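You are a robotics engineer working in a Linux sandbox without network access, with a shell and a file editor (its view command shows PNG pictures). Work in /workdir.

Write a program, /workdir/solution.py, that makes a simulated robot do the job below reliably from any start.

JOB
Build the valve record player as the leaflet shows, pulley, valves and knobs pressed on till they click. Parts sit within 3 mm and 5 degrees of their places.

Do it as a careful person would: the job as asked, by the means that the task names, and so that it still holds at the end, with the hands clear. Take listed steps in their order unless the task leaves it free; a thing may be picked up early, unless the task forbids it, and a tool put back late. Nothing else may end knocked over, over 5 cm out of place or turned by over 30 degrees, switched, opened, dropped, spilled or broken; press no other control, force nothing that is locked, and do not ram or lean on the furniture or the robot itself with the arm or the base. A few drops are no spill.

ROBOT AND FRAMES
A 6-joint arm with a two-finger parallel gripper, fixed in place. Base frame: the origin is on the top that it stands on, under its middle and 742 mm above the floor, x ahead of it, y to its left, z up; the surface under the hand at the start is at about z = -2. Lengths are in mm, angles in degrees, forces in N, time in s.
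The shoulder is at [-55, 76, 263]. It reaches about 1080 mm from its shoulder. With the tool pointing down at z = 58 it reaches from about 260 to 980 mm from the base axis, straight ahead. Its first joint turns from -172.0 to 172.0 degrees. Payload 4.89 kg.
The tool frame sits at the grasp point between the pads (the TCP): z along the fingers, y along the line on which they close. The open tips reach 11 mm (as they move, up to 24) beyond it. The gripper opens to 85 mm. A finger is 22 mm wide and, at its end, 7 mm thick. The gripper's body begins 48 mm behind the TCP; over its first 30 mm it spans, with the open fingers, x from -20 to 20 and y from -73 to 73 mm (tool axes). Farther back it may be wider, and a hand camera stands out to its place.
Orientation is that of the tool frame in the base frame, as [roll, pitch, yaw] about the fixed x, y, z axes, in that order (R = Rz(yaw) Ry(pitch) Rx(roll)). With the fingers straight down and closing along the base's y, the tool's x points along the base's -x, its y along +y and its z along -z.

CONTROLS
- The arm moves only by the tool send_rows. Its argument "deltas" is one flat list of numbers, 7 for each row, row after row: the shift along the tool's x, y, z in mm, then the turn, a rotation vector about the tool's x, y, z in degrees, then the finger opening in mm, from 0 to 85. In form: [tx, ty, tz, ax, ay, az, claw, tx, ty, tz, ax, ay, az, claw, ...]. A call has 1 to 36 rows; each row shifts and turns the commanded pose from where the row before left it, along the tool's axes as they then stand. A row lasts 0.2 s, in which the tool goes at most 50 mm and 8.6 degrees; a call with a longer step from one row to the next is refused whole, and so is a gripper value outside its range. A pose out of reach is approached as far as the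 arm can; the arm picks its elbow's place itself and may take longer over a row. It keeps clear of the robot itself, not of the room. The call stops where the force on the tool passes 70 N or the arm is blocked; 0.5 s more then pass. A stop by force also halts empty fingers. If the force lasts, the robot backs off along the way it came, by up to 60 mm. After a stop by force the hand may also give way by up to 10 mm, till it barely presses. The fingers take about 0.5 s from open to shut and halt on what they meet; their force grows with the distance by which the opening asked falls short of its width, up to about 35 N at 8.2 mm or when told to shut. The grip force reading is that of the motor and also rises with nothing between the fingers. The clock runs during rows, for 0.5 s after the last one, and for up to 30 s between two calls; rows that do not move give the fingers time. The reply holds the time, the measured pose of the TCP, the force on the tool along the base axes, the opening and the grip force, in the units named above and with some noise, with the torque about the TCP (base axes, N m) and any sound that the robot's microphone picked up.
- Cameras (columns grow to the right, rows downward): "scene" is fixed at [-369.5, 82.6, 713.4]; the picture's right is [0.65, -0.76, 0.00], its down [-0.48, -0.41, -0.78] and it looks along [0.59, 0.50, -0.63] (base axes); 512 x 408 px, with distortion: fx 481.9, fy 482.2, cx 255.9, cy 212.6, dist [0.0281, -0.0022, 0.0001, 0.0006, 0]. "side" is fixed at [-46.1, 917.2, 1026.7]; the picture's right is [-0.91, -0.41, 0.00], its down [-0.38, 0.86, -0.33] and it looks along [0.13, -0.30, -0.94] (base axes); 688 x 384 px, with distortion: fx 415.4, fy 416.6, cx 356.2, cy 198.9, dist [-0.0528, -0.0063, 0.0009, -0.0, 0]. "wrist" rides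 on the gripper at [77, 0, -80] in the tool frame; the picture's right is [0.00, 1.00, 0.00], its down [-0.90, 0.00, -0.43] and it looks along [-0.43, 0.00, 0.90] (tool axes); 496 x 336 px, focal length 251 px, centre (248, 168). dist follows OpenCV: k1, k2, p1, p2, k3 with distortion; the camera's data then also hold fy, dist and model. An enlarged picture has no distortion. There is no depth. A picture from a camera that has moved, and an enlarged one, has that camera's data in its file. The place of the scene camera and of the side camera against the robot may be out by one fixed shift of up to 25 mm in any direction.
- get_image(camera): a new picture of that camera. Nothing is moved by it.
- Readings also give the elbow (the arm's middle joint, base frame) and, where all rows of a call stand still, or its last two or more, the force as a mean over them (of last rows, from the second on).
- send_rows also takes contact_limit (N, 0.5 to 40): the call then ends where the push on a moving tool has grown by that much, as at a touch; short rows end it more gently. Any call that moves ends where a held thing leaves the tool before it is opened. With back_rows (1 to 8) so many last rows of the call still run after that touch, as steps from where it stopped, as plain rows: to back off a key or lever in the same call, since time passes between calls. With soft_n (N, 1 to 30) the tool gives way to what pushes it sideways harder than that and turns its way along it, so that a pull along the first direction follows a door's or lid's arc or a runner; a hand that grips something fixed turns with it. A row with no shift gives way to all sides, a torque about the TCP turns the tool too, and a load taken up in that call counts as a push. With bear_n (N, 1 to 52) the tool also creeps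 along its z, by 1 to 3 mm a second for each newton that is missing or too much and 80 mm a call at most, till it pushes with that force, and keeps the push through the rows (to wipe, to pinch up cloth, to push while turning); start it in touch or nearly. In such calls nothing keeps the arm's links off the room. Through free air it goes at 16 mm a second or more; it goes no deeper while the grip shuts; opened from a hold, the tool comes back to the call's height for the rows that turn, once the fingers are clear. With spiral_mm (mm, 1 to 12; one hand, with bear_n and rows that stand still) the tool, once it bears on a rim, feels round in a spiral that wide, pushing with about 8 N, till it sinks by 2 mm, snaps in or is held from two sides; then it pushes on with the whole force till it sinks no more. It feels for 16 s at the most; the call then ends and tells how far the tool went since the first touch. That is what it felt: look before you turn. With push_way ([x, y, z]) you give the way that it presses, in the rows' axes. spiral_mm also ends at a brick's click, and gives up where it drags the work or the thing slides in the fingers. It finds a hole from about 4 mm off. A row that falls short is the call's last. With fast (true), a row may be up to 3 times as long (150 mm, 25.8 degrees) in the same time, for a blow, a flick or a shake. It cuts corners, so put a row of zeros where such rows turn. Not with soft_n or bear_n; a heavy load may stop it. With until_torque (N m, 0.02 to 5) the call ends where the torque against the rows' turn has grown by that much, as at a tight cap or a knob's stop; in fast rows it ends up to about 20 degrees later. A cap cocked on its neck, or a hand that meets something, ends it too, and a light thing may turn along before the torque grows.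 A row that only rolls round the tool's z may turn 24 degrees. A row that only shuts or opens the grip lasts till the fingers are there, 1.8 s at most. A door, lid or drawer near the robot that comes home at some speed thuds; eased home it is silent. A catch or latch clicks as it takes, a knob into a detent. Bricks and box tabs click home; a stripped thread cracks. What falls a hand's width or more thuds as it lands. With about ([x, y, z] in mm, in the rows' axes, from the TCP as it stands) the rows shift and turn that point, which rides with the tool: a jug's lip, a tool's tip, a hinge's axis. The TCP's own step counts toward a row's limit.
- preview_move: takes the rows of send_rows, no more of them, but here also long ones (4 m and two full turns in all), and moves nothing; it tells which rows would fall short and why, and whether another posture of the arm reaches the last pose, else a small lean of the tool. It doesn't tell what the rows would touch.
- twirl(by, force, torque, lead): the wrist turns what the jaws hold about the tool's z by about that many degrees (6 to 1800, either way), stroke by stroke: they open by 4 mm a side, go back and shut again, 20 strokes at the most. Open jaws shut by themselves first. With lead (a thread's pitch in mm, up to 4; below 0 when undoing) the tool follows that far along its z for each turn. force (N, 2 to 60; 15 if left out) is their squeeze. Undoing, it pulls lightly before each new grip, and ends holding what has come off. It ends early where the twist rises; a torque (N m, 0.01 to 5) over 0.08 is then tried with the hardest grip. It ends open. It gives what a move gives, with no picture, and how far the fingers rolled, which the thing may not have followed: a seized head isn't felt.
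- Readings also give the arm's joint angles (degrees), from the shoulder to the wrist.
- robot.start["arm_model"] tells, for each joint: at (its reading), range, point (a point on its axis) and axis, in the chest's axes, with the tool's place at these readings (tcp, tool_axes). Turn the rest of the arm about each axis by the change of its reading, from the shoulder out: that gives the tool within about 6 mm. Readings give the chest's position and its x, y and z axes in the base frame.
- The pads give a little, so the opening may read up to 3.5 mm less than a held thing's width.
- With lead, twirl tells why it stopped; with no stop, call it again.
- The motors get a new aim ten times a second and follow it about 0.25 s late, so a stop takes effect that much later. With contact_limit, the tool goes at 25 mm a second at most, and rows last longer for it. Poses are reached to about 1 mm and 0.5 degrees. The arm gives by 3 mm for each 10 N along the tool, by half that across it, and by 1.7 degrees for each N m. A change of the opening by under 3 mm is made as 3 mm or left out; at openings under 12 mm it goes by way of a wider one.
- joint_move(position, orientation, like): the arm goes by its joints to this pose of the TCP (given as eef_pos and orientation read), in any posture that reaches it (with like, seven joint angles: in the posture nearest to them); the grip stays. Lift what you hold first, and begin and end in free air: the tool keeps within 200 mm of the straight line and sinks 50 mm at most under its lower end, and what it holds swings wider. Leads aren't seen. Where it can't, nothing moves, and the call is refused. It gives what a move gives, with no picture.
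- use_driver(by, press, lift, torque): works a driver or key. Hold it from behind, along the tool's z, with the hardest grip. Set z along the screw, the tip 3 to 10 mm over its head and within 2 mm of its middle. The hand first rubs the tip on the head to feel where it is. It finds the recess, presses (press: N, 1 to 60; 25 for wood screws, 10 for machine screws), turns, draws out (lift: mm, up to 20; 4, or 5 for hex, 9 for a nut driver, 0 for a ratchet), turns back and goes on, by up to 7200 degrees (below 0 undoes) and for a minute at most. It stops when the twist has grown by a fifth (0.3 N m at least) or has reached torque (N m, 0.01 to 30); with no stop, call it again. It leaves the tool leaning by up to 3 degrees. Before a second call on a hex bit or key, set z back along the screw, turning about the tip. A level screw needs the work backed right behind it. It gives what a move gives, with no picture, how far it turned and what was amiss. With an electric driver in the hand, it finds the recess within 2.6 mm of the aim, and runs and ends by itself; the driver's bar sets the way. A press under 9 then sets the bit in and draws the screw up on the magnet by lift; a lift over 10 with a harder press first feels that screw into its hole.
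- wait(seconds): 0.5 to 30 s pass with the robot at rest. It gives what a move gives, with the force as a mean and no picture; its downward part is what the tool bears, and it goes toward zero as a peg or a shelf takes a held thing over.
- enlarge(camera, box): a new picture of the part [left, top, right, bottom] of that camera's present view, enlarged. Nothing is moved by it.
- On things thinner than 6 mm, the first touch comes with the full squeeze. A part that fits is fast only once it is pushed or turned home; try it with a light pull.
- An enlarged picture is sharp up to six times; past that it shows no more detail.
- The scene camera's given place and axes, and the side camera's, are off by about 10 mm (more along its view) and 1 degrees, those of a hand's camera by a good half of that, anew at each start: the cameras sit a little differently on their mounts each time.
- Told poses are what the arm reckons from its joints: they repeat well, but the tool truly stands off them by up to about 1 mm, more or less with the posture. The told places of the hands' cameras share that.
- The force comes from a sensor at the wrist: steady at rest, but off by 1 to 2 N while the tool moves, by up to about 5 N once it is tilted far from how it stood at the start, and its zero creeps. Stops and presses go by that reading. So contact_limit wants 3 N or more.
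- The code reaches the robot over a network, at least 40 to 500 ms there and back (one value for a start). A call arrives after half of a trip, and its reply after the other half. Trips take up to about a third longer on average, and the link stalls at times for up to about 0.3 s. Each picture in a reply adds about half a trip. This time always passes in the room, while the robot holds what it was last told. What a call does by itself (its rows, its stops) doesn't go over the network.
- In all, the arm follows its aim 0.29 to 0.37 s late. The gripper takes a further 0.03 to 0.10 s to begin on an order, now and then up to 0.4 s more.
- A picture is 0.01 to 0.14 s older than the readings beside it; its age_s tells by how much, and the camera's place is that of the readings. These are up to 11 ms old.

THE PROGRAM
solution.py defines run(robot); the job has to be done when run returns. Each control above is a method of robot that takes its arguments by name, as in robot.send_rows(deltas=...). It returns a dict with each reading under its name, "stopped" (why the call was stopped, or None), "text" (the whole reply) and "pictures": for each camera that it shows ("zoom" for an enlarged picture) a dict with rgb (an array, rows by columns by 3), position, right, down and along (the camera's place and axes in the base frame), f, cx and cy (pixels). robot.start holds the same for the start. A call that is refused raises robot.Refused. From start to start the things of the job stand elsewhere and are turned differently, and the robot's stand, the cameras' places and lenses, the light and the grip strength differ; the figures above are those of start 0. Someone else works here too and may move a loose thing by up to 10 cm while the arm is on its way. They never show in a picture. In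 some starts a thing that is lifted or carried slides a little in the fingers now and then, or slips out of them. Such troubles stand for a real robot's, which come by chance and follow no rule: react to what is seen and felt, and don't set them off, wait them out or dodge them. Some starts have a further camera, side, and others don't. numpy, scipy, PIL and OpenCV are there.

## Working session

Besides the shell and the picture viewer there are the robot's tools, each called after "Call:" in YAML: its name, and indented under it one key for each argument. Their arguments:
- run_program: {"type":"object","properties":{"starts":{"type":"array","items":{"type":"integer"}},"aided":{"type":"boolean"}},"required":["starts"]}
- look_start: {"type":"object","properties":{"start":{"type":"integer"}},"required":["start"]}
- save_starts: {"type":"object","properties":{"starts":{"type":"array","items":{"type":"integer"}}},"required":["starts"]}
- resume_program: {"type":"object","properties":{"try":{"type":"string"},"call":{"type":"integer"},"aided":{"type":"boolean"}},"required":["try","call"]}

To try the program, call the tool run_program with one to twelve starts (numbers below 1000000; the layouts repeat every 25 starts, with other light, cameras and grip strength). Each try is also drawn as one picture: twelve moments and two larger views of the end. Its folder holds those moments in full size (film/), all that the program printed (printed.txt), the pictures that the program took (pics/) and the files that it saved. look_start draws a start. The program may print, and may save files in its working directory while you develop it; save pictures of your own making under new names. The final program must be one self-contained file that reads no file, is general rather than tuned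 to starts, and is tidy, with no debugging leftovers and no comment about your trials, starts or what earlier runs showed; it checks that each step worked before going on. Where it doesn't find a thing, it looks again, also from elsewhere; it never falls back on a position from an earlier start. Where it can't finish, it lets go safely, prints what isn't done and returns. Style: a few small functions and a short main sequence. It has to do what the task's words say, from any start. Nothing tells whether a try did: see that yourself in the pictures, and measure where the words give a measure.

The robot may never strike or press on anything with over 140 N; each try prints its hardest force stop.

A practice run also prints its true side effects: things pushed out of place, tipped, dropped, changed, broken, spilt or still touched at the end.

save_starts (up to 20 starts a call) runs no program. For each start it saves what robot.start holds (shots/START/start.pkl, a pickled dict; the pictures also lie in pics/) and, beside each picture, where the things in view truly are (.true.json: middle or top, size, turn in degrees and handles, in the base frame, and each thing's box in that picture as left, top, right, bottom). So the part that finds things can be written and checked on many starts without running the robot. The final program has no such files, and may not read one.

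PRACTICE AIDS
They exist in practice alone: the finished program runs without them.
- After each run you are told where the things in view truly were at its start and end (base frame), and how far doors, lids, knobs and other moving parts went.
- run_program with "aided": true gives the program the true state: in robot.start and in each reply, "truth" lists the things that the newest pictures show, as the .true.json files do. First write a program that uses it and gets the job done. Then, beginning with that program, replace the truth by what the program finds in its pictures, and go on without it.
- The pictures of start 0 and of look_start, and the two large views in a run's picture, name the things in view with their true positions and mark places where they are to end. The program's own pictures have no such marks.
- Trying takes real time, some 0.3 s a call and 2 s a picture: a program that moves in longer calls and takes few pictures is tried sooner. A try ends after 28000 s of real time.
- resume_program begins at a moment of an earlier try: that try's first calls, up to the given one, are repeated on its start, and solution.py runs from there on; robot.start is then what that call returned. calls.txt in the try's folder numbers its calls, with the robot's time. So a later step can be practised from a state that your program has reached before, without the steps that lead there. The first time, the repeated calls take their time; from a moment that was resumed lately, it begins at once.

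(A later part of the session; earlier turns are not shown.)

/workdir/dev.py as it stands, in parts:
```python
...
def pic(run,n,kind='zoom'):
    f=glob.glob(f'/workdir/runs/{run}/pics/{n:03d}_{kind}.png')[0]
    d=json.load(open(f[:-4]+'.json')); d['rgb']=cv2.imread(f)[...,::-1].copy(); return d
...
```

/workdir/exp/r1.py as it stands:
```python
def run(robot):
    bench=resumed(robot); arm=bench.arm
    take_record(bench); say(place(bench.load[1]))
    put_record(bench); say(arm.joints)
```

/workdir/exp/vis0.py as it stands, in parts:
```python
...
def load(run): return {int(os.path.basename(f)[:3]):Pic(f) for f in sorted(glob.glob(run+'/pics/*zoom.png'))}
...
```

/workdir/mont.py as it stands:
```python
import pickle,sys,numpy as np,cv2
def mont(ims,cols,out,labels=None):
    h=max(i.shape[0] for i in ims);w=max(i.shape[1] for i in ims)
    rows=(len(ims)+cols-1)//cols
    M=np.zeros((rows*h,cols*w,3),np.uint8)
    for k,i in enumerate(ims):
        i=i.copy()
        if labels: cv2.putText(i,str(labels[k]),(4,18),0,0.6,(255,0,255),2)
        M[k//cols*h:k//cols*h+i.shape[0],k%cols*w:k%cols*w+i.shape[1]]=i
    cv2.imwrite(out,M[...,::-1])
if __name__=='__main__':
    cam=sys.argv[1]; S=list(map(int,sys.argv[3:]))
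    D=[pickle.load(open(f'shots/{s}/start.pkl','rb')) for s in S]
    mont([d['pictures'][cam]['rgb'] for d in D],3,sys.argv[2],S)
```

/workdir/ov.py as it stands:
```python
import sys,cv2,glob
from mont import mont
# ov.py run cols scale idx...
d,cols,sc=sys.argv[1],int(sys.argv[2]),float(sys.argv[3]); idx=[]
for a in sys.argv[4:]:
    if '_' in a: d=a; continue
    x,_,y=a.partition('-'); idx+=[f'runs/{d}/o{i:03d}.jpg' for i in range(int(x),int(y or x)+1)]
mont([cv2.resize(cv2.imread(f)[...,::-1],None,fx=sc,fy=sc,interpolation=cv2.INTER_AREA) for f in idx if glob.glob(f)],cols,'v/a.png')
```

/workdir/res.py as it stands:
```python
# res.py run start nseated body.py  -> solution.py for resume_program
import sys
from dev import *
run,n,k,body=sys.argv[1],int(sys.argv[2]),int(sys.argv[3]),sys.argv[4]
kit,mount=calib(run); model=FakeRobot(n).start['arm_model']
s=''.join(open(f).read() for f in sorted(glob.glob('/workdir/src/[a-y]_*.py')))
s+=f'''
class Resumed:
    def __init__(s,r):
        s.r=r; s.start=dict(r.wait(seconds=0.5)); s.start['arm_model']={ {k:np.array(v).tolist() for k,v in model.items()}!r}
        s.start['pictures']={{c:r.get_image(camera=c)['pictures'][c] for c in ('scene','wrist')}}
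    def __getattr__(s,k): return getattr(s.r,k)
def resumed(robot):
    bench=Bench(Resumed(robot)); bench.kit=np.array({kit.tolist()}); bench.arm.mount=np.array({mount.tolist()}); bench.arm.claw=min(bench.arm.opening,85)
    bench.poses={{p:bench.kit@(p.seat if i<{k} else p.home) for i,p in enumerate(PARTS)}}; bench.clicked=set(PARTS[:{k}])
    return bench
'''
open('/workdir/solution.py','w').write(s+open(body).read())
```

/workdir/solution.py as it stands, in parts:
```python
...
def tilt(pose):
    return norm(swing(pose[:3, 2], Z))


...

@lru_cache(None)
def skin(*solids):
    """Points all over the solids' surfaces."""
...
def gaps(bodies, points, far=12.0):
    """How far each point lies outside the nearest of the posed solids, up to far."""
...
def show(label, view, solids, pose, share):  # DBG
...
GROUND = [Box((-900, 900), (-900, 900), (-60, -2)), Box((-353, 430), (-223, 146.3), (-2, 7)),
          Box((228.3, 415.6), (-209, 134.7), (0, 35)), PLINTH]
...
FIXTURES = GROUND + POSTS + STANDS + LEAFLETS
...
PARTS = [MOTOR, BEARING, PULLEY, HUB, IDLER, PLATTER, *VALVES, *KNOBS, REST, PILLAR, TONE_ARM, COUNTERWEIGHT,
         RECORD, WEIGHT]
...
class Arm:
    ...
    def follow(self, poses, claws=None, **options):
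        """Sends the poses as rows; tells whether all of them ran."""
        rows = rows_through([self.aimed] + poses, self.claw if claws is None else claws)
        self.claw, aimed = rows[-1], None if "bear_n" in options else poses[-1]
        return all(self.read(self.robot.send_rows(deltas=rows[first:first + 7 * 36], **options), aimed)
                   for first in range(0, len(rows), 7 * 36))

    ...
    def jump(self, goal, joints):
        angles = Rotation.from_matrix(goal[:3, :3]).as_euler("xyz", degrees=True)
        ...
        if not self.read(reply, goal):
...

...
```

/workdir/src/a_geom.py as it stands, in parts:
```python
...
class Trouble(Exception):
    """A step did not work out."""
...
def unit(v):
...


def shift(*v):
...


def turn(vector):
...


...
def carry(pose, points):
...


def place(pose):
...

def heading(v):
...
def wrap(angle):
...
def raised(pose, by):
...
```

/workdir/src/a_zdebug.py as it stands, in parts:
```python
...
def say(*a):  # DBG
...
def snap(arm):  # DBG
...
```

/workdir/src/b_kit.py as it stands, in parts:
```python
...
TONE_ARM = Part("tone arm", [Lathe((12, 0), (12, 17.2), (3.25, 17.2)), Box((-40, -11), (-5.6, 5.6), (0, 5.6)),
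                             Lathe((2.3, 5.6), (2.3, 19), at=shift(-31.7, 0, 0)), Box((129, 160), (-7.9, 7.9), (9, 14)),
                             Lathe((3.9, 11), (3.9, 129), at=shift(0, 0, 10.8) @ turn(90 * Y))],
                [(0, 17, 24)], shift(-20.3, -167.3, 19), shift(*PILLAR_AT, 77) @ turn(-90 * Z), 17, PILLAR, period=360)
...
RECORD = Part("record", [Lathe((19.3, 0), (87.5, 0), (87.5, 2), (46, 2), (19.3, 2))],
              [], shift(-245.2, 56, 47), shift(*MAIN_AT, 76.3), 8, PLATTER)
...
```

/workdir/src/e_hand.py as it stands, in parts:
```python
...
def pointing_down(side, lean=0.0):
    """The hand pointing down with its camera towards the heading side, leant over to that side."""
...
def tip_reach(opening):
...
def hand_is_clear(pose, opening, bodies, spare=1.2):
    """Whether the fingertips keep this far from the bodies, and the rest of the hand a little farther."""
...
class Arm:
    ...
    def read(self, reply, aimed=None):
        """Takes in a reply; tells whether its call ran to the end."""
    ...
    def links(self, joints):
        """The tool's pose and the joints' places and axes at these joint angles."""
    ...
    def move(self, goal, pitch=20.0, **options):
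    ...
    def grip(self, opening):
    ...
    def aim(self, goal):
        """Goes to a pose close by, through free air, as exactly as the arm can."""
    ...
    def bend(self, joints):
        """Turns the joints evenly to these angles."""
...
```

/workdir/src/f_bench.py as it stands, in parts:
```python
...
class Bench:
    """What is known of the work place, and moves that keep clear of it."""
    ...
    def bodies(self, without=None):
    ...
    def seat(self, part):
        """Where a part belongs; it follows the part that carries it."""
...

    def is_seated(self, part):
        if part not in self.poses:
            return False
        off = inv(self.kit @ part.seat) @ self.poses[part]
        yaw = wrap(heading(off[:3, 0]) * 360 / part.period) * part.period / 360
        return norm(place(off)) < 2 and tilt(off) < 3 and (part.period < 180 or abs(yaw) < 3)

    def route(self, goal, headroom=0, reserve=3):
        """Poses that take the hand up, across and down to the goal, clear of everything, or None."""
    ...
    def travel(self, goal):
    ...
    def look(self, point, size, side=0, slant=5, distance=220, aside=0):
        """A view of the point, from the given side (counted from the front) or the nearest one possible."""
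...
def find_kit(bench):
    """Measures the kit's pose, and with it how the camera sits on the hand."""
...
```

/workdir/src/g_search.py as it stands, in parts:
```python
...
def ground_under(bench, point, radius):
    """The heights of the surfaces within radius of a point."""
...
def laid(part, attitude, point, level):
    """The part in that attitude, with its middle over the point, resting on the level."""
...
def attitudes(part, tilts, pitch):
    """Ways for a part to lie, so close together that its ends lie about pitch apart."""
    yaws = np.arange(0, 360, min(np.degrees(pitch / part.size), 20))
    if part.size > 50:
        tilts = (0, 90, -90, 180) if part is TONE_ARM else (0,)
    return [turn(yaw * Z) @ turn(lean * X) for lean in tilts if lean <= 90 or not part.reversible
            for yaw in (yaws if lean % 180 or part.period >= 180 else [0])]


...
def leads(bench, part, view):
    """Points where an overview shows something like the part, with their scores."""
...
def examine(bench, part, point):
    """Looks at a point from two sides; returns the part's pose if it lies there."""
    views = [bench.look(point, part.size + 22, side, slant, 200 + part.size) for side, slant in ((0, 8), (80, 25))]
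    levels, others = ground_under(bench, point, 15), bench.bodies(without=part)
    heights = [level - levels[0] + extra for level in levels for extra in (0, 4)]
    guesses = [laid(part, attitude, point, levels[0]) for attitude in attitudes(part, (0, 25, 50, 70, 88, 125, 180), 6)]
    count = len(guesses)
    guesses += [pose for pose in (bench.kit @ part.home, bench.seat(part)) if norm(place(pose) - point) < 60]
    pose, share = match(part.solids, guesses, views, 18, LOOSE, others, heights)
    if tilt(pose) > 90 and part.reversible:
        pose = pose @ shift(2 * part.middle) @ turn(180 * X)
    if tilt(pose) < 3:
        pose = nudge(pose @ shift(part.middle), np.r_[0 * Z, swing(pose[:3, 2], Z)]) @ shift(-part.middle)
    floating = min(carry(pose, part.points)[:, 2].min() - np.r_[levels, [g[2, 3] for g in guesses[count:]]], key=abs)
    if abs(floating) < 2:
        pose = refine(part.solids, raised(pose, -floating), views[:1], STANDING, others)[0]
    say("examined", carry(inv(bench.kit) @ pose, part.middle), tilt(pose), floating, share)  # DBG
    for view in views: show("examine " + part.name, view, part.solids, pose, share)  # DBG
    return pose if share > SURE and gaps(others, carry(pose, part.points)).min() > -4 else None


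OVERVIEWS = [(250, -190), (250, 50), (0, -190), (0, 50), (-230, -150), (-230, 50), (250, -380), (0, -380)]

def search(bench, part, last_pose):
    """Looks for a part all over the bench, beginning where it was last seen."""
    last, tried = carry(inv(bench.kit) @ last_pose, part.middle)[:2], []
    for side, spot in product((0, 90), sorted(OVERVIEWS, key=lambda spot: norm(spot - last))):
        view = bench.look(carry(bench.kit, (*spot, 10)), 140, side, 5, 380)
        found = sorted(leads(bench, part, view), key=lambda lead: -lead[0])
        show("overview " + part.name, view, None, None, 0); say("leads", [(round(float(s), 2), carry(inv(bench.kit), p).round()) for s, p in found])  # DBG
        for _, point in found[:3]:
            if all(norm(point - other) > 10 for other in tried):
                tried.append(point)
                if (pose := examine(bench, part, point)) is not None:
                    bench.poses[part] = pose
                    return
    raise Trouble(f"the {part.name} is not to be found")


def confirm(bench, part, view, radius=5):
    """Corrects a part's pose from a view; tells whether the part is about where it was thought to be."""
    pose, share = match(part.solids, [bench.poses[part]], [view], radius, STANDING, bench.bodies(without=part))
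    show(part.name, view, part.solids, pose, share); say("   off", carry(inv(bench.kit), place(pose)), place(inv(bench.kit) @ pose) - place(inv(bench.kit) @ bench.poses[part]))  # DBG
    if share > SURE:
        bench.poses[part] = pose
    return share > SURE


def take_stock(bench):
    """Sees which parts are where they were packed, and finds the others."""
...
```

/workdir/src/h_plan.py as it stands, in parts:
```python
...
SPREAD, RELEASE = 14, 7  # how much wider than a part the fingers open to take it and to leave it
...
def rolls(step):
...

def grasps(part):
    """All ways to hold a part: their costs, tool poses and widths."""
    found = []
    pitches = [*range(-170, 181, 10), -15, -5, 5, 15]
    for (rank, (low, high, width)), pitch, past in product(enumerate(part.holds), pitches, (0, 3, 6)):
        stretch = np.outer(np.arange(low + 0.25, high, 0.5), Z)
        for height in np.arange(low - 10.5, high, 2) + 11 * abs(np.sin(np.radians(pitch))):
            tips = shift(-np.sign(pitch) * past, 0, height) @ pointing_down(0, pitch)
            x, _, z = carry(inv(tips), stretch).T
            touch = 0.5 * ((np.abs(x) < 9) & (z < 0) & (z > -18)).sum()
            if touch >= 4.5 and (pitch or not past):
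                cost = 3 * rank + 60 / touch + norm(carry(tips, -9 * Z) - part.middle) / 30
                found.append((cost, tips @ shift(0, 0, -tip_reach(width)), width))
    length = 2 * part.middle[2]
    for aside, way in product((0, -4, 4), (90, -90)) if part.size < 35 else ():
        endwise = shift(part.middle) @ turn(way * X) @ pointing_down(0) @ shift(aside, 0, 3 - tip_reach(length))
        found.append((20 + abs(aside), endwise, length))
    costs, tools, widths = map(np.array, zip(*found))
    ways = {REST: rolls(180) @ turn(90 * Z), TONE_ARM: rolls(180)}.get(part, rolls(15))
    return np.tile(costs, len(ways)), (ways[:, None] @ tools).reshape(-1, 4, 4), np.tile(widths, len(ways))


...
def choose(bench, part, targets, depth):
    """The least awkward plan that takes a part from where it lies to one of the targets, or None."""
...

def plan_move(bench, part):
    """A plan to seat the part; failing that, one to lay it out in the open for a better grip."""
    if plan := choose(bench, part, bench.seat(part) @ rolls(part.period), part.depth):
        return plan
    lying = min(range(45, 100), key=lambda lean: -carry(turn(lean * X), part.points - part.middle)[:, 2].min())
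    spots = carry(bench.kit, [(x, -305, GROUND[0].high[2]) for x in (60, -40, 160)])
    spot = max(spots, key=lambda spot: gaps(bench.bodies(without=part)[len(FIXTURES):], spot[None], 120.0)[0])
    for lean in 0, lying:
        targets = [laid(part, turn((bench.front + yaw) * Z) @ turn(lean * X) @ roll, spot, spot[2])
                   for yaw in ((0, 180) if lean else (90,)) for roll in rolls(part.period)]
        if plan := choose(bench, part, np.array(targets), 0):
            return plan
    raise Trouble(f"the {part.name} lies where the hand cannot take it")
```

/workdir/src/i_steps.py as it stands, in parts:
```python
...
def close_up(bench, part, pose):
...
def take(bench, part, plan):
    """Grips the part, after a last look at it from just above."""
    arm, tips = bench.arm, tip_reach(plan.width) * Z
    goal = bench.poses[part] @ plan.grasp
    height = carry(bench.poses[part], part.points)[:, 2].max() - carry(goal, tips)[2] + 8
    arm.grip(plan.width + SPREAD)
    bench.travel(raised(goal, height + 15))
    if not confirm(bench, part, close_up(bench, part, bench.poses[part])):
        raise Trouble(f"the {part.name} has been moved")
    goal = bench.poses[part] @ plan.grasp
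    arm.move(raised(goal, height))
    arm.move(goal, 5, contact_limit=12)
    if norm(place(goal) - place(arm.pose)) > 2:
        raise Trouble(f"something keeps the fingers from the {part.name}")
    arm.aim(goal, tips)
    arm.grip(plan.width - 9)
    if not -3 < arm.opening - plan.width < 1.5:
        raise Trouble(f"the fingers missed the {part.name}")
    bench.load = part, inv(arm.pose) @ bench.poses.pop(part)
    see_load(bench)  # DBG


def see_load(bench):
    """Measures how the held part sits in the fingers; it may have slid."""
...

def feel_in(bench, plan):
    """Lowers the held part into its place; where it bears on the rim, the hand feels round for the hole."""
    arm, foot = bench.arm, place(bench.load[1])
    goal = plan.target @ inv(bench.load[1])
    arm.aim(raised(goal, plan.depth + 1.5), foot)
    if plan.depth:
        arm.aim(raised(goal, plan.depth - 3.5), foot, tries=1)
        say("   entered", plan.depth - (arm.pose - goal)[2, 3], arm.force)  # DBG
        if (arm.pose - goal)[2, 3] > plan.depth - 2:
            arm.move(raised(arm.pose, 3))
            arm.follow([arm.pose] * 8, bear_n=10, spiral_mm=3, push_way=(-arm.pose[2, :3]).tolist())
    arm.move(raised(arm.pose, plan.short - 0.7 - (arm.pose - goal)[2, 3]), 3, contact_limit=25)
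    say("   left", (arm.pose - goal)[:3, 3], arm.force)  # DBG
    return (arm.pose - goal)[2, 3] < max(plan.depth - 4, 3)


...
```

```bash
cd /workdir && cut -c1-200 runs/017_start0/log.txt; python3 ov.py 017_start0 3 0.85 1-10
```

```text
 743.0     . [212.  660.  431.3] [-2.12  0.93  1.75] 28.9 0.0 
 743.0 record 12 35
 744.7     . [212.  660.  431.2] [-2.11  0.94  1.75] 56.8 0.0 
 749.0     . [249.8 843.6  92.9] [-2.4  0.7  1.5] 56.8 0.0 
 750.0     . [249.1 844.5  78.5] [-2.1  0.8  1.3] 56.8 0.1 
 750.0       aim [ 0.16 -0.23 -0.16]
 751.8     . [269.5 856.4  73.1] [-2.6  0.8  1.2] 56.8 0.1 
 751.8   view 1 wrist 0 real 23
 751.8    TRUE record [345.0, 902.0, 48.0] in hand [-0.37 -6.37 91.48]
 757.7     . [263.1 852.5  75.1] [-1.7  0.9  1.6] 2.1 28.7 
 757.7   view 2 wrist 0 real 42
 757.7    TRUE record [349.0, 904.0, 55.0] in hand [ -0.1    0.81 102.15]
 757.7 [ 0.33 -1.29 98.34]
 762.1     . [189.5 611.1 128.5] [-1.8  1.2  1.2] 2.1 28.9 
 762.1   view 3 wrist 0 real 52
 762.1    TRUE record [277.0, 663.0, 119.0] in hand [ -0.74  -0.78 102.17]
 763.2     . [188.9 610.4 100.4] [-2.2  0.9  0.9] 2.1 29.0 
 764.2     . [189.1 610.6 100.4] [-2.1  0.7  0.9] 2.1 29.4 
 764.2       aim [ 0.27  0.24 -0.01]
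 765.9     . [189.2 610.9  93.6] [-1.9  1.4  1.8] 2.1 28.6 
 765.9   view 4 wrist 0 real 58
 765.9    TRUE record [277.0, 663.0, 85.0] in hand [ -0.74  -0.21 102.45]
 767.7     . [189.1 610.8  93.7] [-2.26  1.03  2.  ] 7.6 0.1 
 767.7   view 5 wrist 0 real 63
 767.7    TRUE record [277.0, 664.0, 85.0] in hand [  0.15  -0.25 103.11]
 770.9     . [168.1 597.7  95.6] [-1.9  1.1  1.3] 7.6 0.0 
 770.9   view 6 wrist 0 real 65
 770.9    TRUE record [277.0, 664.0, 85.0] in hand [  0.52  -0.12 127.93]
 770.9 [  85.6   45.     0.   108.    54.9 -144.3  -83.5]
```

View /workdir/v/a.png

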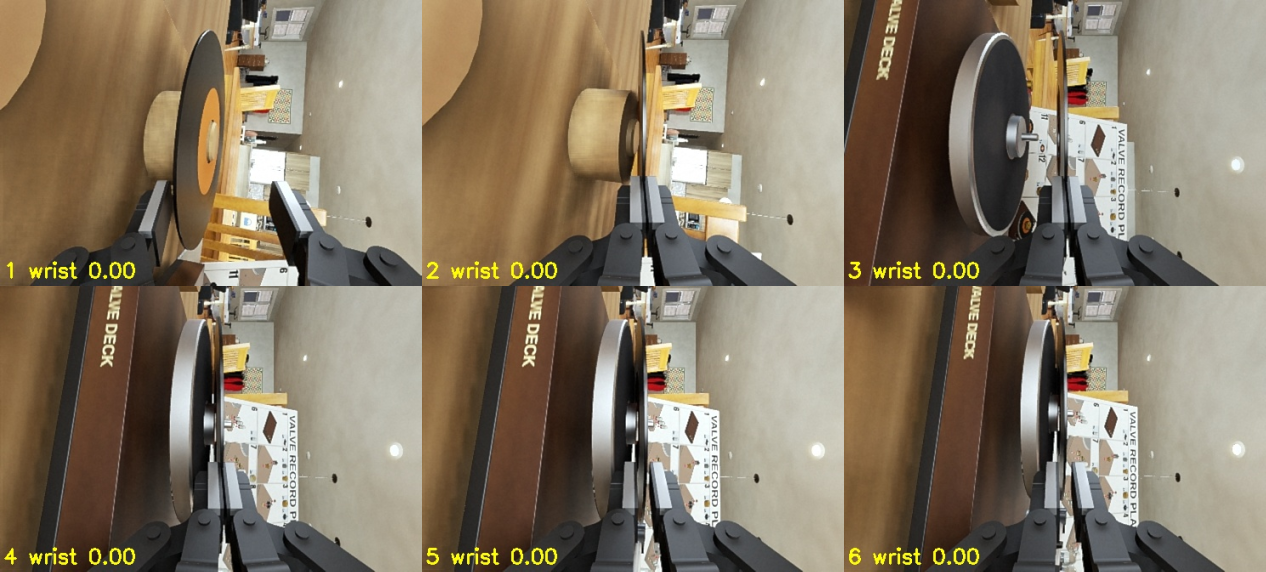

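```bash
cd /workdir && cat > src/j_record.py <<'E'


# ---------------------------------------------------------------- the record
# It is too wide for the fingers, so they pinch its rim by the faces, with the hand almost level.

RIM = shift(87.5, 0, 1)
PINCH = turn(-90 * Y) @ shift(0, 0, 14 - tip_reach(2)) @ turn(-90 * Z)  # the tool's pose from the rim


def tipped(pose, pivot, angle):
    """The record with its +x side lifted, resting on an edge at x = -pivot."""
    return pose @ shift(-pivot, 0, 0) @ turn(-angle * Y) @ shift(pivot, 0, 0)


@contextmanager
def wrist_turned_over(bench):
    """Puts the wrist into the posture that keeps it above a level hand, and back afterwards."""
    arm = bench.arm
    bench.travel(bench.kit @ shift(120, -100, 330) @ pointing_down(-90))
    upright = arm.joints
    arm.bend(np.r_[upright[:4], upright[4] - 100, -90, -90])
    level = arm.pose
    try:
        yield
    finally:
        bench.travel(level)
        arm.bend(upright)


def take_record(bench):
    """Slides one finger under the rim; as the hand shuts, that finger tips the record up a little."""
    arm, others = bench.arm, bench.bodies(without=RECORD)
    for lean, side in product(range(8, 18, 2), range(26, 50, 3)):
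        record = tipped(shift(place(bench.poses[RECORD])) @ turn((bench.front + side) * Z), 30, 5)
        goal = record @ RIM @ turn(-lean * Y) @ PINCH
        if hand_is_clear(goal, 32, others, 0) and bench.route(goal, reserve=15):
            break
    else:
        raise Trouble("the record lies where the hand cannot take it")
    say("record", lean, side)  # DBG
    arm.grip(32)
    bench.travel(raised(goal @ shift(0, 0, -24), 15))
    arm.aim(goal @ shift(0, 0, -24))
    if not arm.move(goal, 5, contact_limit=8):
        raise Trouble("something keeps the fingers from the record")
    snap(arm)  # DBG
    arm.grip(0)
    snap(arm)  # DBG
    bench.load = RECORD, inv(RIM @ PINCH)
    del bench.poses[RECORD]


def put_record(bench):
    """Lays the hole on the platter's boss, draws it back till it catches, and slips the lower finger out."""
    arm = bench.arm
    goal = tipped(bench.seat(RECORD) @ turn(-55 * Z), 82, 4.2) @ RIM @ PINCH
    bench.travel(raised(goal, 35))
    snap(arm)  # DBG
    arm.aim(raised(goal, 7) @ shift(0, 0, 2))
    arm.move(raised(arm.aimed, -7), 2)
    snap(arm)  # DBG
    arm.move(arm.aimed @ shift(0, 0, -12), 1, contact_limit=5)
    snap(arm)  # DBG
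    arm.grip(6)
    snap(arm)  # DBG
    bench.poses[RECORD], bench.load = bench.seat(RECORD), None
    arm.move(arm.aimed @ shift(0, 0, -25), 2.5)
    snap(arm)  # DBG
E
python3 res.py 012_start0 0 15 exp/r1.py
```

```text
(no output)
```

Call:
resume_program:
  try: "015_start0"
  call: 808
  aided: true

```text
start 0: the program ran to its end; ended at 773 s after 27 calls; force stops 0; side effects: none; picture: runs/018_start0/film.png
truly, at the start (base frame, mm): main bearing middle [-8.0, 359.0, 13.0], turned 18.0 degrees; spindle hub middle [139.0, 284.0, 45.0], turned -94.0 degrees; drive motor middle [74.0, 354.0, 60.0], turned -94.0 degrees; vinyl single middle [345.0, 902.0, 48.0], turned -94.0 degrees; idler wheel middle [148.0, 414.0, 41.0], turned -94.0 degrees; arm pillar middle [358.0, 400.0, 49.0], turned -94.0 degrees; platter middle [158.0, 914.0, 34.0], turned -94.0 degrees; record weight middle [209.0, 279.0, 45.0], turned -94.0 degrees; tone arm middle [103.0, 632.0, 29.0], turned -4.0 degrees; arm rest middle [353.0, 335.0, 50.0], turned -94.0 degrees; counterweight middle [349.0, 270.0, 42.0], turned -94.0 degrees; motor pulley middle [70.0, 289.0, 41.0], turned -94.0 degrees; radio valve middle [288.0, 404.0, 58.0], turned -94.0 degrees; radio valve middle [283.0, 339.0, 58.0], turned -94.0 degrees; radio valve middle [279.0, 275.0, 58.0], turned -94.0 degrees; control knob middle [218.0, 409.0, 43.0], turned -94.0 degrees
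truly, at the end (base frame, mm): main bearing middle [273.0, 661.0, 40.0], turned 11.0 degrees; spindle hub middle [273.0, 661.0, 65.0], turned -124.0 degrees; drive motor middle [366.0, 744.0, 48.0], turned -57.0 degrees; vinyl single middle [272.0, 660.0, 77.0], turned -91.0 degrees; idler wheel middle [355.0, 721.0, 67.0], turned -48.0 degrees; arm pillar middle [332.0, 535.0, 61.0], turned -139.0 degrees; platter middle [272.0, 661.0, 74.0], turned -124.0 degrees; record weight middle [210.0, 280.0, 45.0], turned -94.0 degrees; tone arm middle [272.0, 538.0, 87.0], turned -93.0 degrees; arm rest middle [237.0, 541.0, 61.0], turned -94.0 degrees; counterweight middle [364.0, 533.0, 90.0], turned -94.0 degrees; motor pulley middle [366.0, 744.0, 67.0], turned -64.0 degrees; radio valve middle [360.0, 481.0, 80.0], turned -94.0 degrees; radio valve middle [317.0, 484.0, 80.0], turned -94.0 degrees; radio valve middle [276.0, 487.0, 80.0], turned -94.0 degrees; control knob middle [232.0, 490.0, 58.0], turned -94.0 degrees
```

```bash
cd /workdir && cut -c1-200 runs/018_start0/log.txt | grep -v view; python3 ov.py 018_start0 4 0.65 1-10
```

```text
 743.0     . [212.  660.  431.3] [-2.12  0.93  1.75] 28.9 0.0 
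 743.0 record 14 32
 744.7     . [212.  660.  431.3] [-2.11  0.94  1.75] 31.9 0.0 
 749.2     . [240.  845.   84.3] [-1.7  1.3  2.1] 31.9 0.0 
 750.2     . [239.2 845.9  69.7] [-2.1  1.   1.8] 31.9 0.1 
 751.2     . [240.8 845.8  69.7] [-2.2  0.7  1.8] 31.9 0.0 
 752.3     . [239.2 846.   69.8] [-2.2  0.9  1.2] 31.9 0.1 
 753.4     . [239.3 846.   69.8] [-2.   0.9  1.3] 31.9 0.0 
 753.4       aim [ 0.5  -0.18 -0.07]
 755.3     . [259.8 856.3  62.1] [-1.7  1.   1.8] 31.9 0.0 
 755.3    TRUE record [345.0, 902.0, 48.0] in hand [ 0.09 18.48 95.94]
 756.7     . [259.9 856.6  62.6] [-1.59  0.84  2.83] 4.0 31.1 
 756.7    TRUE record [347.0, 903.0, 51.0] in hand [-0.05 20.48 97.23]
 756.7 [-0.   -1.   97.28]
 761.3     . [189.8 610.3 125.9] [-2.2  0.9  1. ] 2.1 28.7 
 761.3    TRUE record [276.0, 662.0, 118.0] in hand [ -0.43  -0.17 100.82]
 762.4     . [191.2 611.9  97.9] [-1.9  1.   1.1] 2.1 28.8 
 762.4       aim [-0.05  0.15 -0.13]
 764.1     . [191.3 612.4  91. ] [-2.3  1.   2.8] 2.1 28.6 
 764.1    TRUE record [277.0, 664.0, 85.0] in hand [ -0.26   1.17 100.21]
 767.5     . [183.8 607.6  91.9] [-0.3  2.1  1.3] 2.1 29.3 stopped in row 14: the force on the tool changed by as much as was asked; the commanded pose now lies on the row's line, as far along as the 
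 767.5    TRUE record [270.0, 659.0, 86.0] in hand [ -0.51   1.29 100.53]
 769.3     . [183.5 607.4  91.8] [-1.58  1.46  0.87] 6.1 0.4 
 769.3    TRUE record [272.0, 661.0, 83.0] in hand [  0.18  -1.38 103.83]
 772.5     . [161.9 595.   93.3] [-1.4  1.3  1.4] 6.1 0.0 
 772.5    TRUE record [272.0, 660.0, 77.0] in hand [ -1.21  -7.12 128.69]
 772.5 [  86.4   45.3    0.   108.5   56.8 -145.1  -84.2]
```

View /workdir/v/a.png

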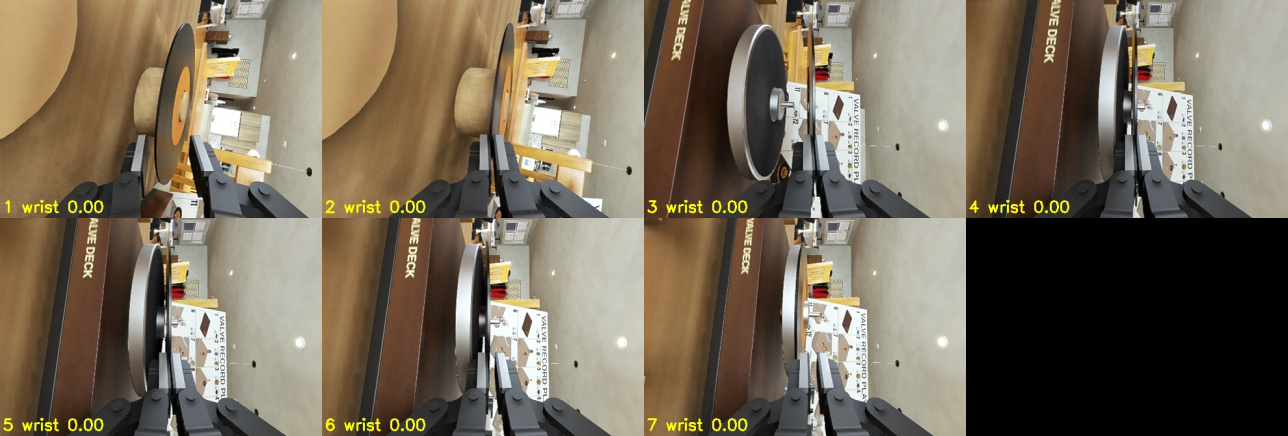

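```bash
cd /workdir && python3 - <<'E'
def sub(f,a,b):
    s=open(f).read(); assert s.count(a)==1,(f,a,s.count(a)); open(f,'w').write(s.replace(a,b))
f='src/j_record.py'
s=open(f).read(); s=s[:s.index('def put_record')]+'''def put_record(bench):
    """Centres the hole by touching the spindle with either side of it, lowers it and slips the finger out."""
    arm, touches = bench.arm, []
    goal = tipped(bench.seat(RECORD) @ turn(-55 * Z), 82, 4.2) @ RIM @ PINCH
    ahead = unit(goal[:3, 2] * [1, 1, 0])
    bench.travel(raised(goal, 35))
    snap(arm)  # DBG
    arm.aim(raised(goal, 10))
    for way in 16, -28:
        arm.move(shift(way * ahead) @ raised(goal, 10), 1, contact_limit=4)
        touches.append((place(arm.pose) - place(goal)) @ ahead)
    say("touches", touches)  # DBG
    goal = shift(np.mean(touches) * ahead) @ goal
    arm.aim(raised(goal, 6))
    arm.move(raised(arm.aimed, -6), 2)
    snap(arm)  # DBG
    arm.grip(6)
    bench.poses[RECORD], bench.load = bench.seat(RECORD), None
    arm.move(arm.aimed @ shift(0, 0, -35), 3)
    snap(arm)  # DBG


def slide_record(bench):
    """Draws a record that lies on top of the boss to the middle, with two fingertips on its label."""
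    arm, label = bench.arm, carry(bench.poses[RECORD], 2 * Z)
    way = (place(bench.seat(RECORD)) - label) * [1, 1, 0]
    side = bench.front + wrap(2 * (heading(way) - bench.front - 30)) / 2 + 30
    start = shift(label) @ pointing_down(side) @ shift(0, 0, -tip_reach(50))
    arm.grip(50)
    bench.travel(raised(start, 12))
    arm.aim(raised(start, 4))
    arm.move(raised(start, -5), 1, contact_limit=5)
    arm.move(shift(way + unit(way)) @ raised(arm.aimed, -1), 0.7, contact_limit=20)
    arm.move(raised(arm.aimed, 30))
    bench.poses[RECORD] = bench.seat(RECORD)


def work_on_record(bench):
    if is_started(bench, RECORD, 17):
        slide_record(bench)
    else:
        with wrist_turned_over(bench):
            take_record(bench)
            put_record(bench)
'''
open(f,'w').write(s)
f='src/g_search.py'
sub(f,'''    if part.size > 50:
        tilts = (0, 90, -90, 180) if part is TONE_ARM else (0,)
''','''    if part is TONE_ARM:
        tilts = 0, 90, -90, 180
    elif part.size > 50:
        tilts, yaws = (0, 7, 16, 27), range(0, 360, 30)
''')
E
tail -2 runs/017_start0/calls.txt
cat > exp/r3.py <<'E'
def run(robot):
    bench=resumed(robot); arm=bench.arm
    up=np.array([61.,11,0,100,111,90,65])
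    bench.poses[RECORD]=bench.seat(RECORD)
    bench.travel(arm.links(np.r_[up[:4],11,-90,-90])[0]); arm.bend(up)
    bench.poses[RECORD]=examine(bench,RECORD,place(bench.seat(RECORD))); snap(arm); say(place(bench.poses[RECORD]))
    slide_record(bench)
    print(confirm(bench,RECORD,bench.look(place(bench.poses[RECORD]),95,0,10,250)))
E
python3 res.py 012_start0 0 15 exp/r3.py
```

```text
830 770.9 s send_rows
831 771.0 s get_image
```

Call:
resume_program:
  try: "017_start0"
  call: 830
  aided: true

```text
start 0: the program ran to its end; ended at 808 s after 27 calls; force stops 0; side effects: none; picture: runs/019_start0/film.png
truly, at the start (base frame, mm): main bearing middle [-8.0, 359.0, 13.0], turned 18.0 degrees; spindle hub middle [139.0, 284.0, 45.0], turned -94.0 degrees; drive motor middle [74.0, 354.0, 60.0], turned -94.0 degrees; vinyl single middle [345.0, 902.0, 48.0], turned -94.0 degrees; idler wheel middle [148.0, 414.0, 41.0], turned -94.0 degrees; arm pillar middle [358.0, 400.0, 49.0], turned -94.0 degrees; platter middle [158.0, 914.0, 34.0], turned -94.0 degrees; record weight middle [209.0, 279.0, 45.0], turned -94.0 degrees; tone arm middle [103.0, 632.0, 29.0], turned -4.0 degrees; arm rest middle [353.0, 335.0, 50.0], turned -94.0 degrees; counterweight middle [349.0, 270.0, 42.0], turned -94.0 degrees; motor pulley middle [70.0, 289.0, 41.0], turned -94.0 degrees; radio valve middle [288.0, 404.0, 58.0], turned -94.0 degrees; radio valve middle [283.0, 339.0, 58.0], turned -94.0 degrees; radio valve middle [279.0, 275.0, 58.0], turned -94.0 degrees; control knob middle [218.0, 409.0, 43.0], turned -94.0 degrees
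truly, at the end (base frame, mm): spindle hub middle [273.0, 661.0, 65.0], turned -124.0 degrees; drive motor middle [366.0, 744.0, 48.0], turned -57.0 degrees; vinyl single middle [273.0, 661.0, 77.0], turned -92.0 degrees; idler wheel middle [355.0, 721.0, 67.0], turned -48.0 degrees; arm pillar middle [332.0, 535.0, 61.0], turned -139.0 degrees; platter middle [273.0, 661.0, 74.0], turned -124.0 degrees; record weight middle [210.0, 280.0, 45.0], turned -94.0 degrees; tone arm middle [272.0, 538.0, 87.0], turned -93.0 degrees; arm rest middle [237.0, 541.0, 61.0], turned -94.0 degrees; counterweight middle [364.0, 533.0, 90.0], turned -94.0 degrees; motor pulley middle [366.0, 744.0, 67.0], turned -64.0 degrees; radio valve middle [360.0, 481.0, 80.0], turned -94.0 degrees; radio valve middle [317.0, 484.0, 80.0], turned -94.0 degrees; radio valve middle [276.0, 487.0, 80.0], turned -94.0 degrees; control knob middle [232.0, 490.0, 58.0], turned -94.0 degrees; control knob middle [189.0, 493.0, 58.0], turned -94.0 degrees
True
```

```bash
cd /workdir && cut -c1-160 runs/019_start0/log.txt | tail -22; python3 ov.py 019_start0 4 0.65 1-10
```

```text
 779.5     . [ 13.5 668.2 490.7] [ 0.2 -0.2  0.6] 7.6 0.0 
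 781.1     . [-27.8 592.3 418. ] [0.1 0.1 0.6] 7.6 0.0 
 782.6     . [ 47.6 548.5 322. ] [0.1 0.2 0.3] 7.6 0.0 
 784.2     . [208.1 543.1 297.8] [-0.8  1.5  0.3] 7.6 0.1 
 786.8     . [300.6 659.1 274.9] [-0.27  0.98  0.79] 7.6 0.0 
 791.0     . [264.3 630.9 275. ] [0.23 1.22 0.7 ] 7.6 0.0 
 791.0 examined [-3.02  3.9  85.65] 5.49 -1.81 0.88
 791.0   view 1 examine record 0.88 real 63
 791.0   view 2 examine record 0.88 real 63
 791.0   view 3 wrist 0 real 65
 791.0    TRUE record [277.0, 664.0, 85.0] in hand [  3.4   -5.05 193.18]
 791.0 [276.25 663.73  85.14]
 795.0     . [264.3 630.9 275. ] [0.27 1.27 0.62] 50.0 0.1 
 798.2     . [276.4 663.7 119.8] [-0.3  0.9  1.2] 50.0 0.0 
 799.1     . [276.5 663.7 111.9] [-0.5  0.9  0.7] 50.0 0.1 
 799.1       aim [-0.08  0.13 -0.02]
 801.4     . [276.1 663.6 107.8] [0.3 1.6 2.3] 50.0 0.7 stopped in row 8: the force on the tool changed by as much as was asked; the commanded pose now lies on 
 804.0     . [271.  660.4 106.2] [0.  1.2 0.5] 50.0 0.1 
 805.3     . [271.1 660.3 136.8] [0.1 1.3 0.1] 50.0 0.0 
 808.1     . [300.4 659.2 239. ] [-0.27  0.68  0.29] 50.0 0.0 
 808.1   view 4 record 0.7 real 88
 808.1    off [-0.71  0.16 76.3 ] [-0.71  0.16 -0.  ]
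```

View /workdir/v/a.png

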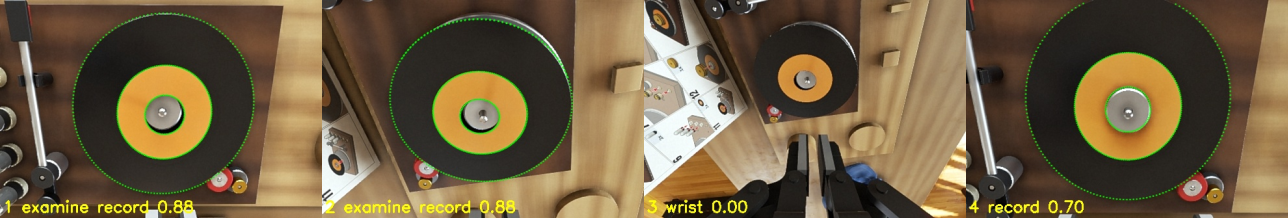

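```bash
cd /workdir && python3 - <<'E'
def sub(f,a,b):
    s=open(f).read(); assert s.count(a)==1,(f,a,s.count(a)); open(f,'w').write(s.replace(a,b))
f='src/j_record.py'
s=open(f).read(); s=s[:s.index('\n\ndef work_on_record')]; open(f,'w').write(s)
f='src/f_bench.py'
sub(f,'def is_seated(self, part):','def is_seated(self, part, slack=2):')
sub(f,'norm(place(off)) < 2 and tilt(off) < 3 and','norm(place(off)) < slack and tilt(off) < 2 * slack and')
f='src/g_search.py'
sub(f,'''    guesses += [pose for pose in (bench.kit @ part.home, bench.seat(part)) if norm(place(pose) - point) < 60]
''','''    upright = [bench.kit @ part.home] + [raised(bench.seat(part), height) for height in np.arange(0, part.depth + 3, 7)]
    guesses += [pose for pose in upright if norm((carry(pose, part.middle) - point)[:2]) < 30]
''')
s=open(f).read(); a=s.index('def search('); b=s.index('def confirm')
s=s[:a]+'''def likely_points(bench, part, last):
    """Points where a part may lie: where it was last seen, then what overviews show, the nearest first."""
    yield last
    near = carry(inv(bench.kit), last)[:2]
    for side, spot in product((0, 90), [near] + sorted(OVERVIEWS, key=lambda spot: norm(spot - near))):
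        view = bench.look(carry(bench.kit, (*spot, 10)), 140, side, 5, 380)
        found = sorted(leads(bench, part, view), key=lambda lead: -lead[0])
        show("overview " + part.name, view, None, None, 0); say("leads", [(round(float(s), 2), carry(inv(bench.kit), p).round()) for s, p in found])  # DBG
        yield from (point for _, point in found[:3])


def search(bench, part, last_pose):
    tried = []
    for point in likely_points(bench, part, carry(last_pose, part.middle)):
        if all(norm(point - other) > 10 for other in tried):
            tried.append(point)
            if (pose := examine(bench, part, point)) is not None:
                bench.poses[part] = pose
                return
    raise Trouble(f"the {part.name} is not to be found")


'''+s[b:]
open(f,'w').write(s)

f='src/h_plan.py'
sub(f,'def grasps(part):','@lru_cache(None)\ndef grasps(part):')
s=open(f).read(); s=s[:s.index('def plan_move')]+'''def plan_seating(bench, part):
    return choose(bench, part, bench.seat(part) @ rolls(part.period), part.depth)


def open_spot(bench, part):
    """A free place on the table, in front of the kit."""
    spots = carry(bench.kit, [(x, -305, GROUND[0].high[2]) for x in (60, -40, 160)])
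    return max(spots, key=lambda spot: gaps(bench.bodies(without=part)[len(FIXTURES):], spot[None], 120.0)[0])


def plan_laying_out(bench, part):
    """A plan to lay a part out in the open, where the hand can get a better grip on it."""
    lying = min(range(45, 100), key=lambda lean: -carry(turn(lean * X), part.points - part.middle)[:, 2].min())
    spot = open_spot(bench, part)
    for lean in 0, lying:
        targets = [laid(part, turn((bench.front + yaw) * Z) @ turn(lean * X) @ roll, spot, spot[2])
                   for yaw in ((0, 180) if lean else (90,)) for roll in rolls(part.period)]
        if plan := choose(bench, part, np.array(targets), 0):
            return plan
    raise Trouble(f"the {part.name} lies where the hand cannot take it")
'''
open(f,'w').write(s)

f='src/i_steps.py'
sub(f,'''    arm.move(raised(goal, height))
    arm.move(goal, 5, contact_limit=12)
    if norm(place(goal) - place(arm.pose)) > 2:
        raise Trouble(f"something keeps the fingers from the {part.name}")
    arm.aim(goal, tips)
''','''    arm.jump(raised(goal, height), arm.joints)
    arm.move(goal, 5, contact_limit=12)
    if norm(place(goal) - place(arm.pose)) > 2:
        raise Trouble(f"something keeps the fingers from the {part.name}")
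    arm.aim(goal)
''')
sub(f,'    see_load(bench)  # DBG\n','')
s=open(f).read(); s=s[:s.index('def feel_in')]+'''def feel_in(bench, plan, spiral):
    """Starts the held part into its place, feeling round in a spiral that wide; tells whether it went in."""
    arm, goal = bench.arm, plan.target @ inv(bench.load[1])
    arm.aim(raised(goal, plan.depth + 2))
    if spiral:
        arm.follow([arm.aimed] * 8, bear_n=10, spiral_mm=spiral, push_way=(-arm.pose[2, :3]).tolist())
    elif plan.depth:
        arm.move(raised(arm.aimed, -8.5), 1.5)
    say("   entered", plan.depth - (arm.pose - goal)[2, 3], arm.force, "spiral", spiral)  # DBG
    return not plan.depth or (arm.pose - goal)[2, 3] < plan.depth - 2


def put(bench, plan):
    """Brings the held part over its place, feels it in and lets go."""
    arm, part, clicks = bench.arm, bench.load[0], bench.arm.clicks
    bench.travel(raised(plan.target @ inv(bench.load[1]), plan.depth + 18))
    above = arm.aimed
    for spiral in 0, 3, 5:
        see_load(bench)
        if feel_in(bench, plan, spiral):
            break
        arm.move(above)
    else:
        raise Trouble(f"the {part.name} does not go in")
    goal = plan.target @ inv(bench.load[1])
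    arm.move(raised(arm.aimed, plan.short - 0.7 - (arm.aimed - goal)[2, 3]), 3, contact_limit=25)
    say("   left", (arm.pose - goal)[:3, 3], arm.force)  # DBG
    bench.poses[part], bench.load = raised(plan.target, part.clicks * (arm.pose - goal)[2, 3]), None
    arm.grip(plan.width + RELEASE)
    arm.move(raised(arm.aimed, 2 * part.middle[2] + 10))
    if arm.clicks > clicks:
        bench.clicked.add(part)


def press(bench, part):
    """Presses on the part's top with the shut fingertips, harder step by step, till it clicks."""
    arm = bench.arm
    top = shift(carry(bench.seat(part), 2 * part.middle) + tip_reach(0) * Z) @ pointing_down(bench.front)
    arm.grip(0)
    bench.travel(raised(top, 14))
    arm.aim(raised(top, 8))
    clicks, idle, sunk = arm.clicks, arm.force, 0
    arm.move(raised(arm.aimed, -8), 1.5)
    while arm.clicks == clicks and (arm.force - idle)[2] < 54 and sunk < 45:
        arm.move(shift(*0.08 * (arm.force - idle)[:2], -3) @ arm.aimed)
        sunk += 3
    say("   pressed", arm.clicks - clicks, arm.force, (arm.pose - top)[:3, 3])  # DBG
    arm.move(raised(top, 25))
    arm.grip(40)
    if arm.clicks > clicks:
        bench.clicked.add(part)
        bench.poses[part] = bench.seat(part)


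def let_go(bench):
    """Sets down in the open what the hand still holds, opens it and lifts it."""
    arm = bench.arm
    if bench.load:
        part, hold = bench.load
        if arm.opening > arm.claw + 1.5:
            way = open_spot(bench, part) + 30 * Z - carry(arm.pose @ hold, part.middle)
            bench.travel(shift(way + part.size * Z) @ arm.pose)
            arm.move(raised(arm.aimed, -part.size - 30), 3, contact_limit=5)
        pose = arm.pose @ hold
        middle = carry(pose, part.middle)
        bench.poses[part], bench.load = laid(part, pose, middle, ground_under(bench, middle, 1).max()), None
    arm.grip(arm.opening + RELEASE)
    arm.move(raised(arm.aimed, 40))
'''
open(f,'w').write(s)
open('src/z_main.py','w').write('''

# ---------------------------------------------------------------- the job

def lay_out(bench, part):
    plan = plan_laying_out(bench, part)
    take(bench, part, plan)
    put(bench, plan)


def advance(bench, part):
    """Takes a part one step nearer to sitting in its place."""
    if part is RECORD and bench.is_seated(RECORD, 21):
        slide_record(bench)
    elif part is RECORD:
        if not confirm(bench, RECORD, bench.look(place(bench.poses[RECORD]), 95, 60, 20, 300)):
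            raise Trouble("the record has been moved")
        with wrist_turned_over(bench):
            take_record(bench)
            put_record(bench)
    elif part.clicks and bench.is_seated(part, 6.5):
        press(bench, part)
    elif plan := plan_seating(bench, part):
        take(bench, part, plan)
        put(bench, plan)
    else:
        lay_out(bench, part)


def attempt(bench, part, step):
    """Tries a step, then sees where the part is."""
    say("STEP", part.name)  # DBG
    try:
        step(bench, part)
        slack = 6.5 if part.clicks and part not in bench.clicked else 2
        if confirm(bench, part, close_up(bench, part, bench.poses[part])) and bench.is_seated(part, slack):
            return
    except (Trouble, bench.arm.robot.Refused) as trouble:
        print(f"Setback with the {part.name}: {trouble}.")
        say("TROUBLE", trouble)  # DBG
        let_go(bench)
    say("SEARCH", part.name)  # DBG
    search(bench, part, bench.poses.pop(part))


def gets_boxed_in(bench, part):
    """Whether a stray part could not be taken straight to its place when its turn has come."""
    later = copy(bench)
    later.poses = bench.poses | {other: bench.kit @ other.seat for other in PARTS[:PARTS.index(part)]}
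    return norm(place(bench.poses[part] - bench.kit @ part.home)) > 10 and not plan_seating(later, part)


def is_done(bench, part):
    return bench.is_seated(part) and (part in bench.clicked or not part.clicks)


def build(bench):
    find_kit(bench)
    take_stock(bench)
    for part, _ in product(PARTS, range(2)):
        if gets_boxed_in(bench, part):
            attempt(bench, part, lay_out)
    for part, tries in product(PARTS, range(10)):
        if not is_done(bench, part):
            if tries == 9:
                raise Trouble(f"the {part.name} will not go home")
            attempt(bench, part, advance)


def run(robot):
    bench = Bench(robot)
    try:
        build(bench)
        print("The record player is built.")
    except (Trouble, robot.Refused) as trouble:
        print(f"Stopped: {trouble}. Not done: {', '.join(p.name for p in PARTS if not is_done(bench, p))}.")
    bench.arm.move(raised(bench.arm.aimed, 100))
''')
E
cat src/*.py > solution.py && python3 -c "import solution" && cat > lg.py <<'E'
import sys,re,glob
# lg.py run-prefix : short digest of logs
for d in sorted(glob.glob('/workdir/runs/'+sys.argv[1]+'*')):
    L=open(d+'/log.txt').read().split('\n'); print('==',d.split('/')[-1],[l for l in L if 'real' in l][-1].split()[-1],'s real')
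    for i,l in enumerate(L):
        if re.search(r'TROUBLE|SEARCH|SLID|examined|spiral [1-9]|touches| record \d|pressed 0|heard: (?!snap)|left the|slip',l) and ' view ' not in l: print(i+1,re.sub(r' +',' ',l)[:170])
E
```

```text
(no output)
```

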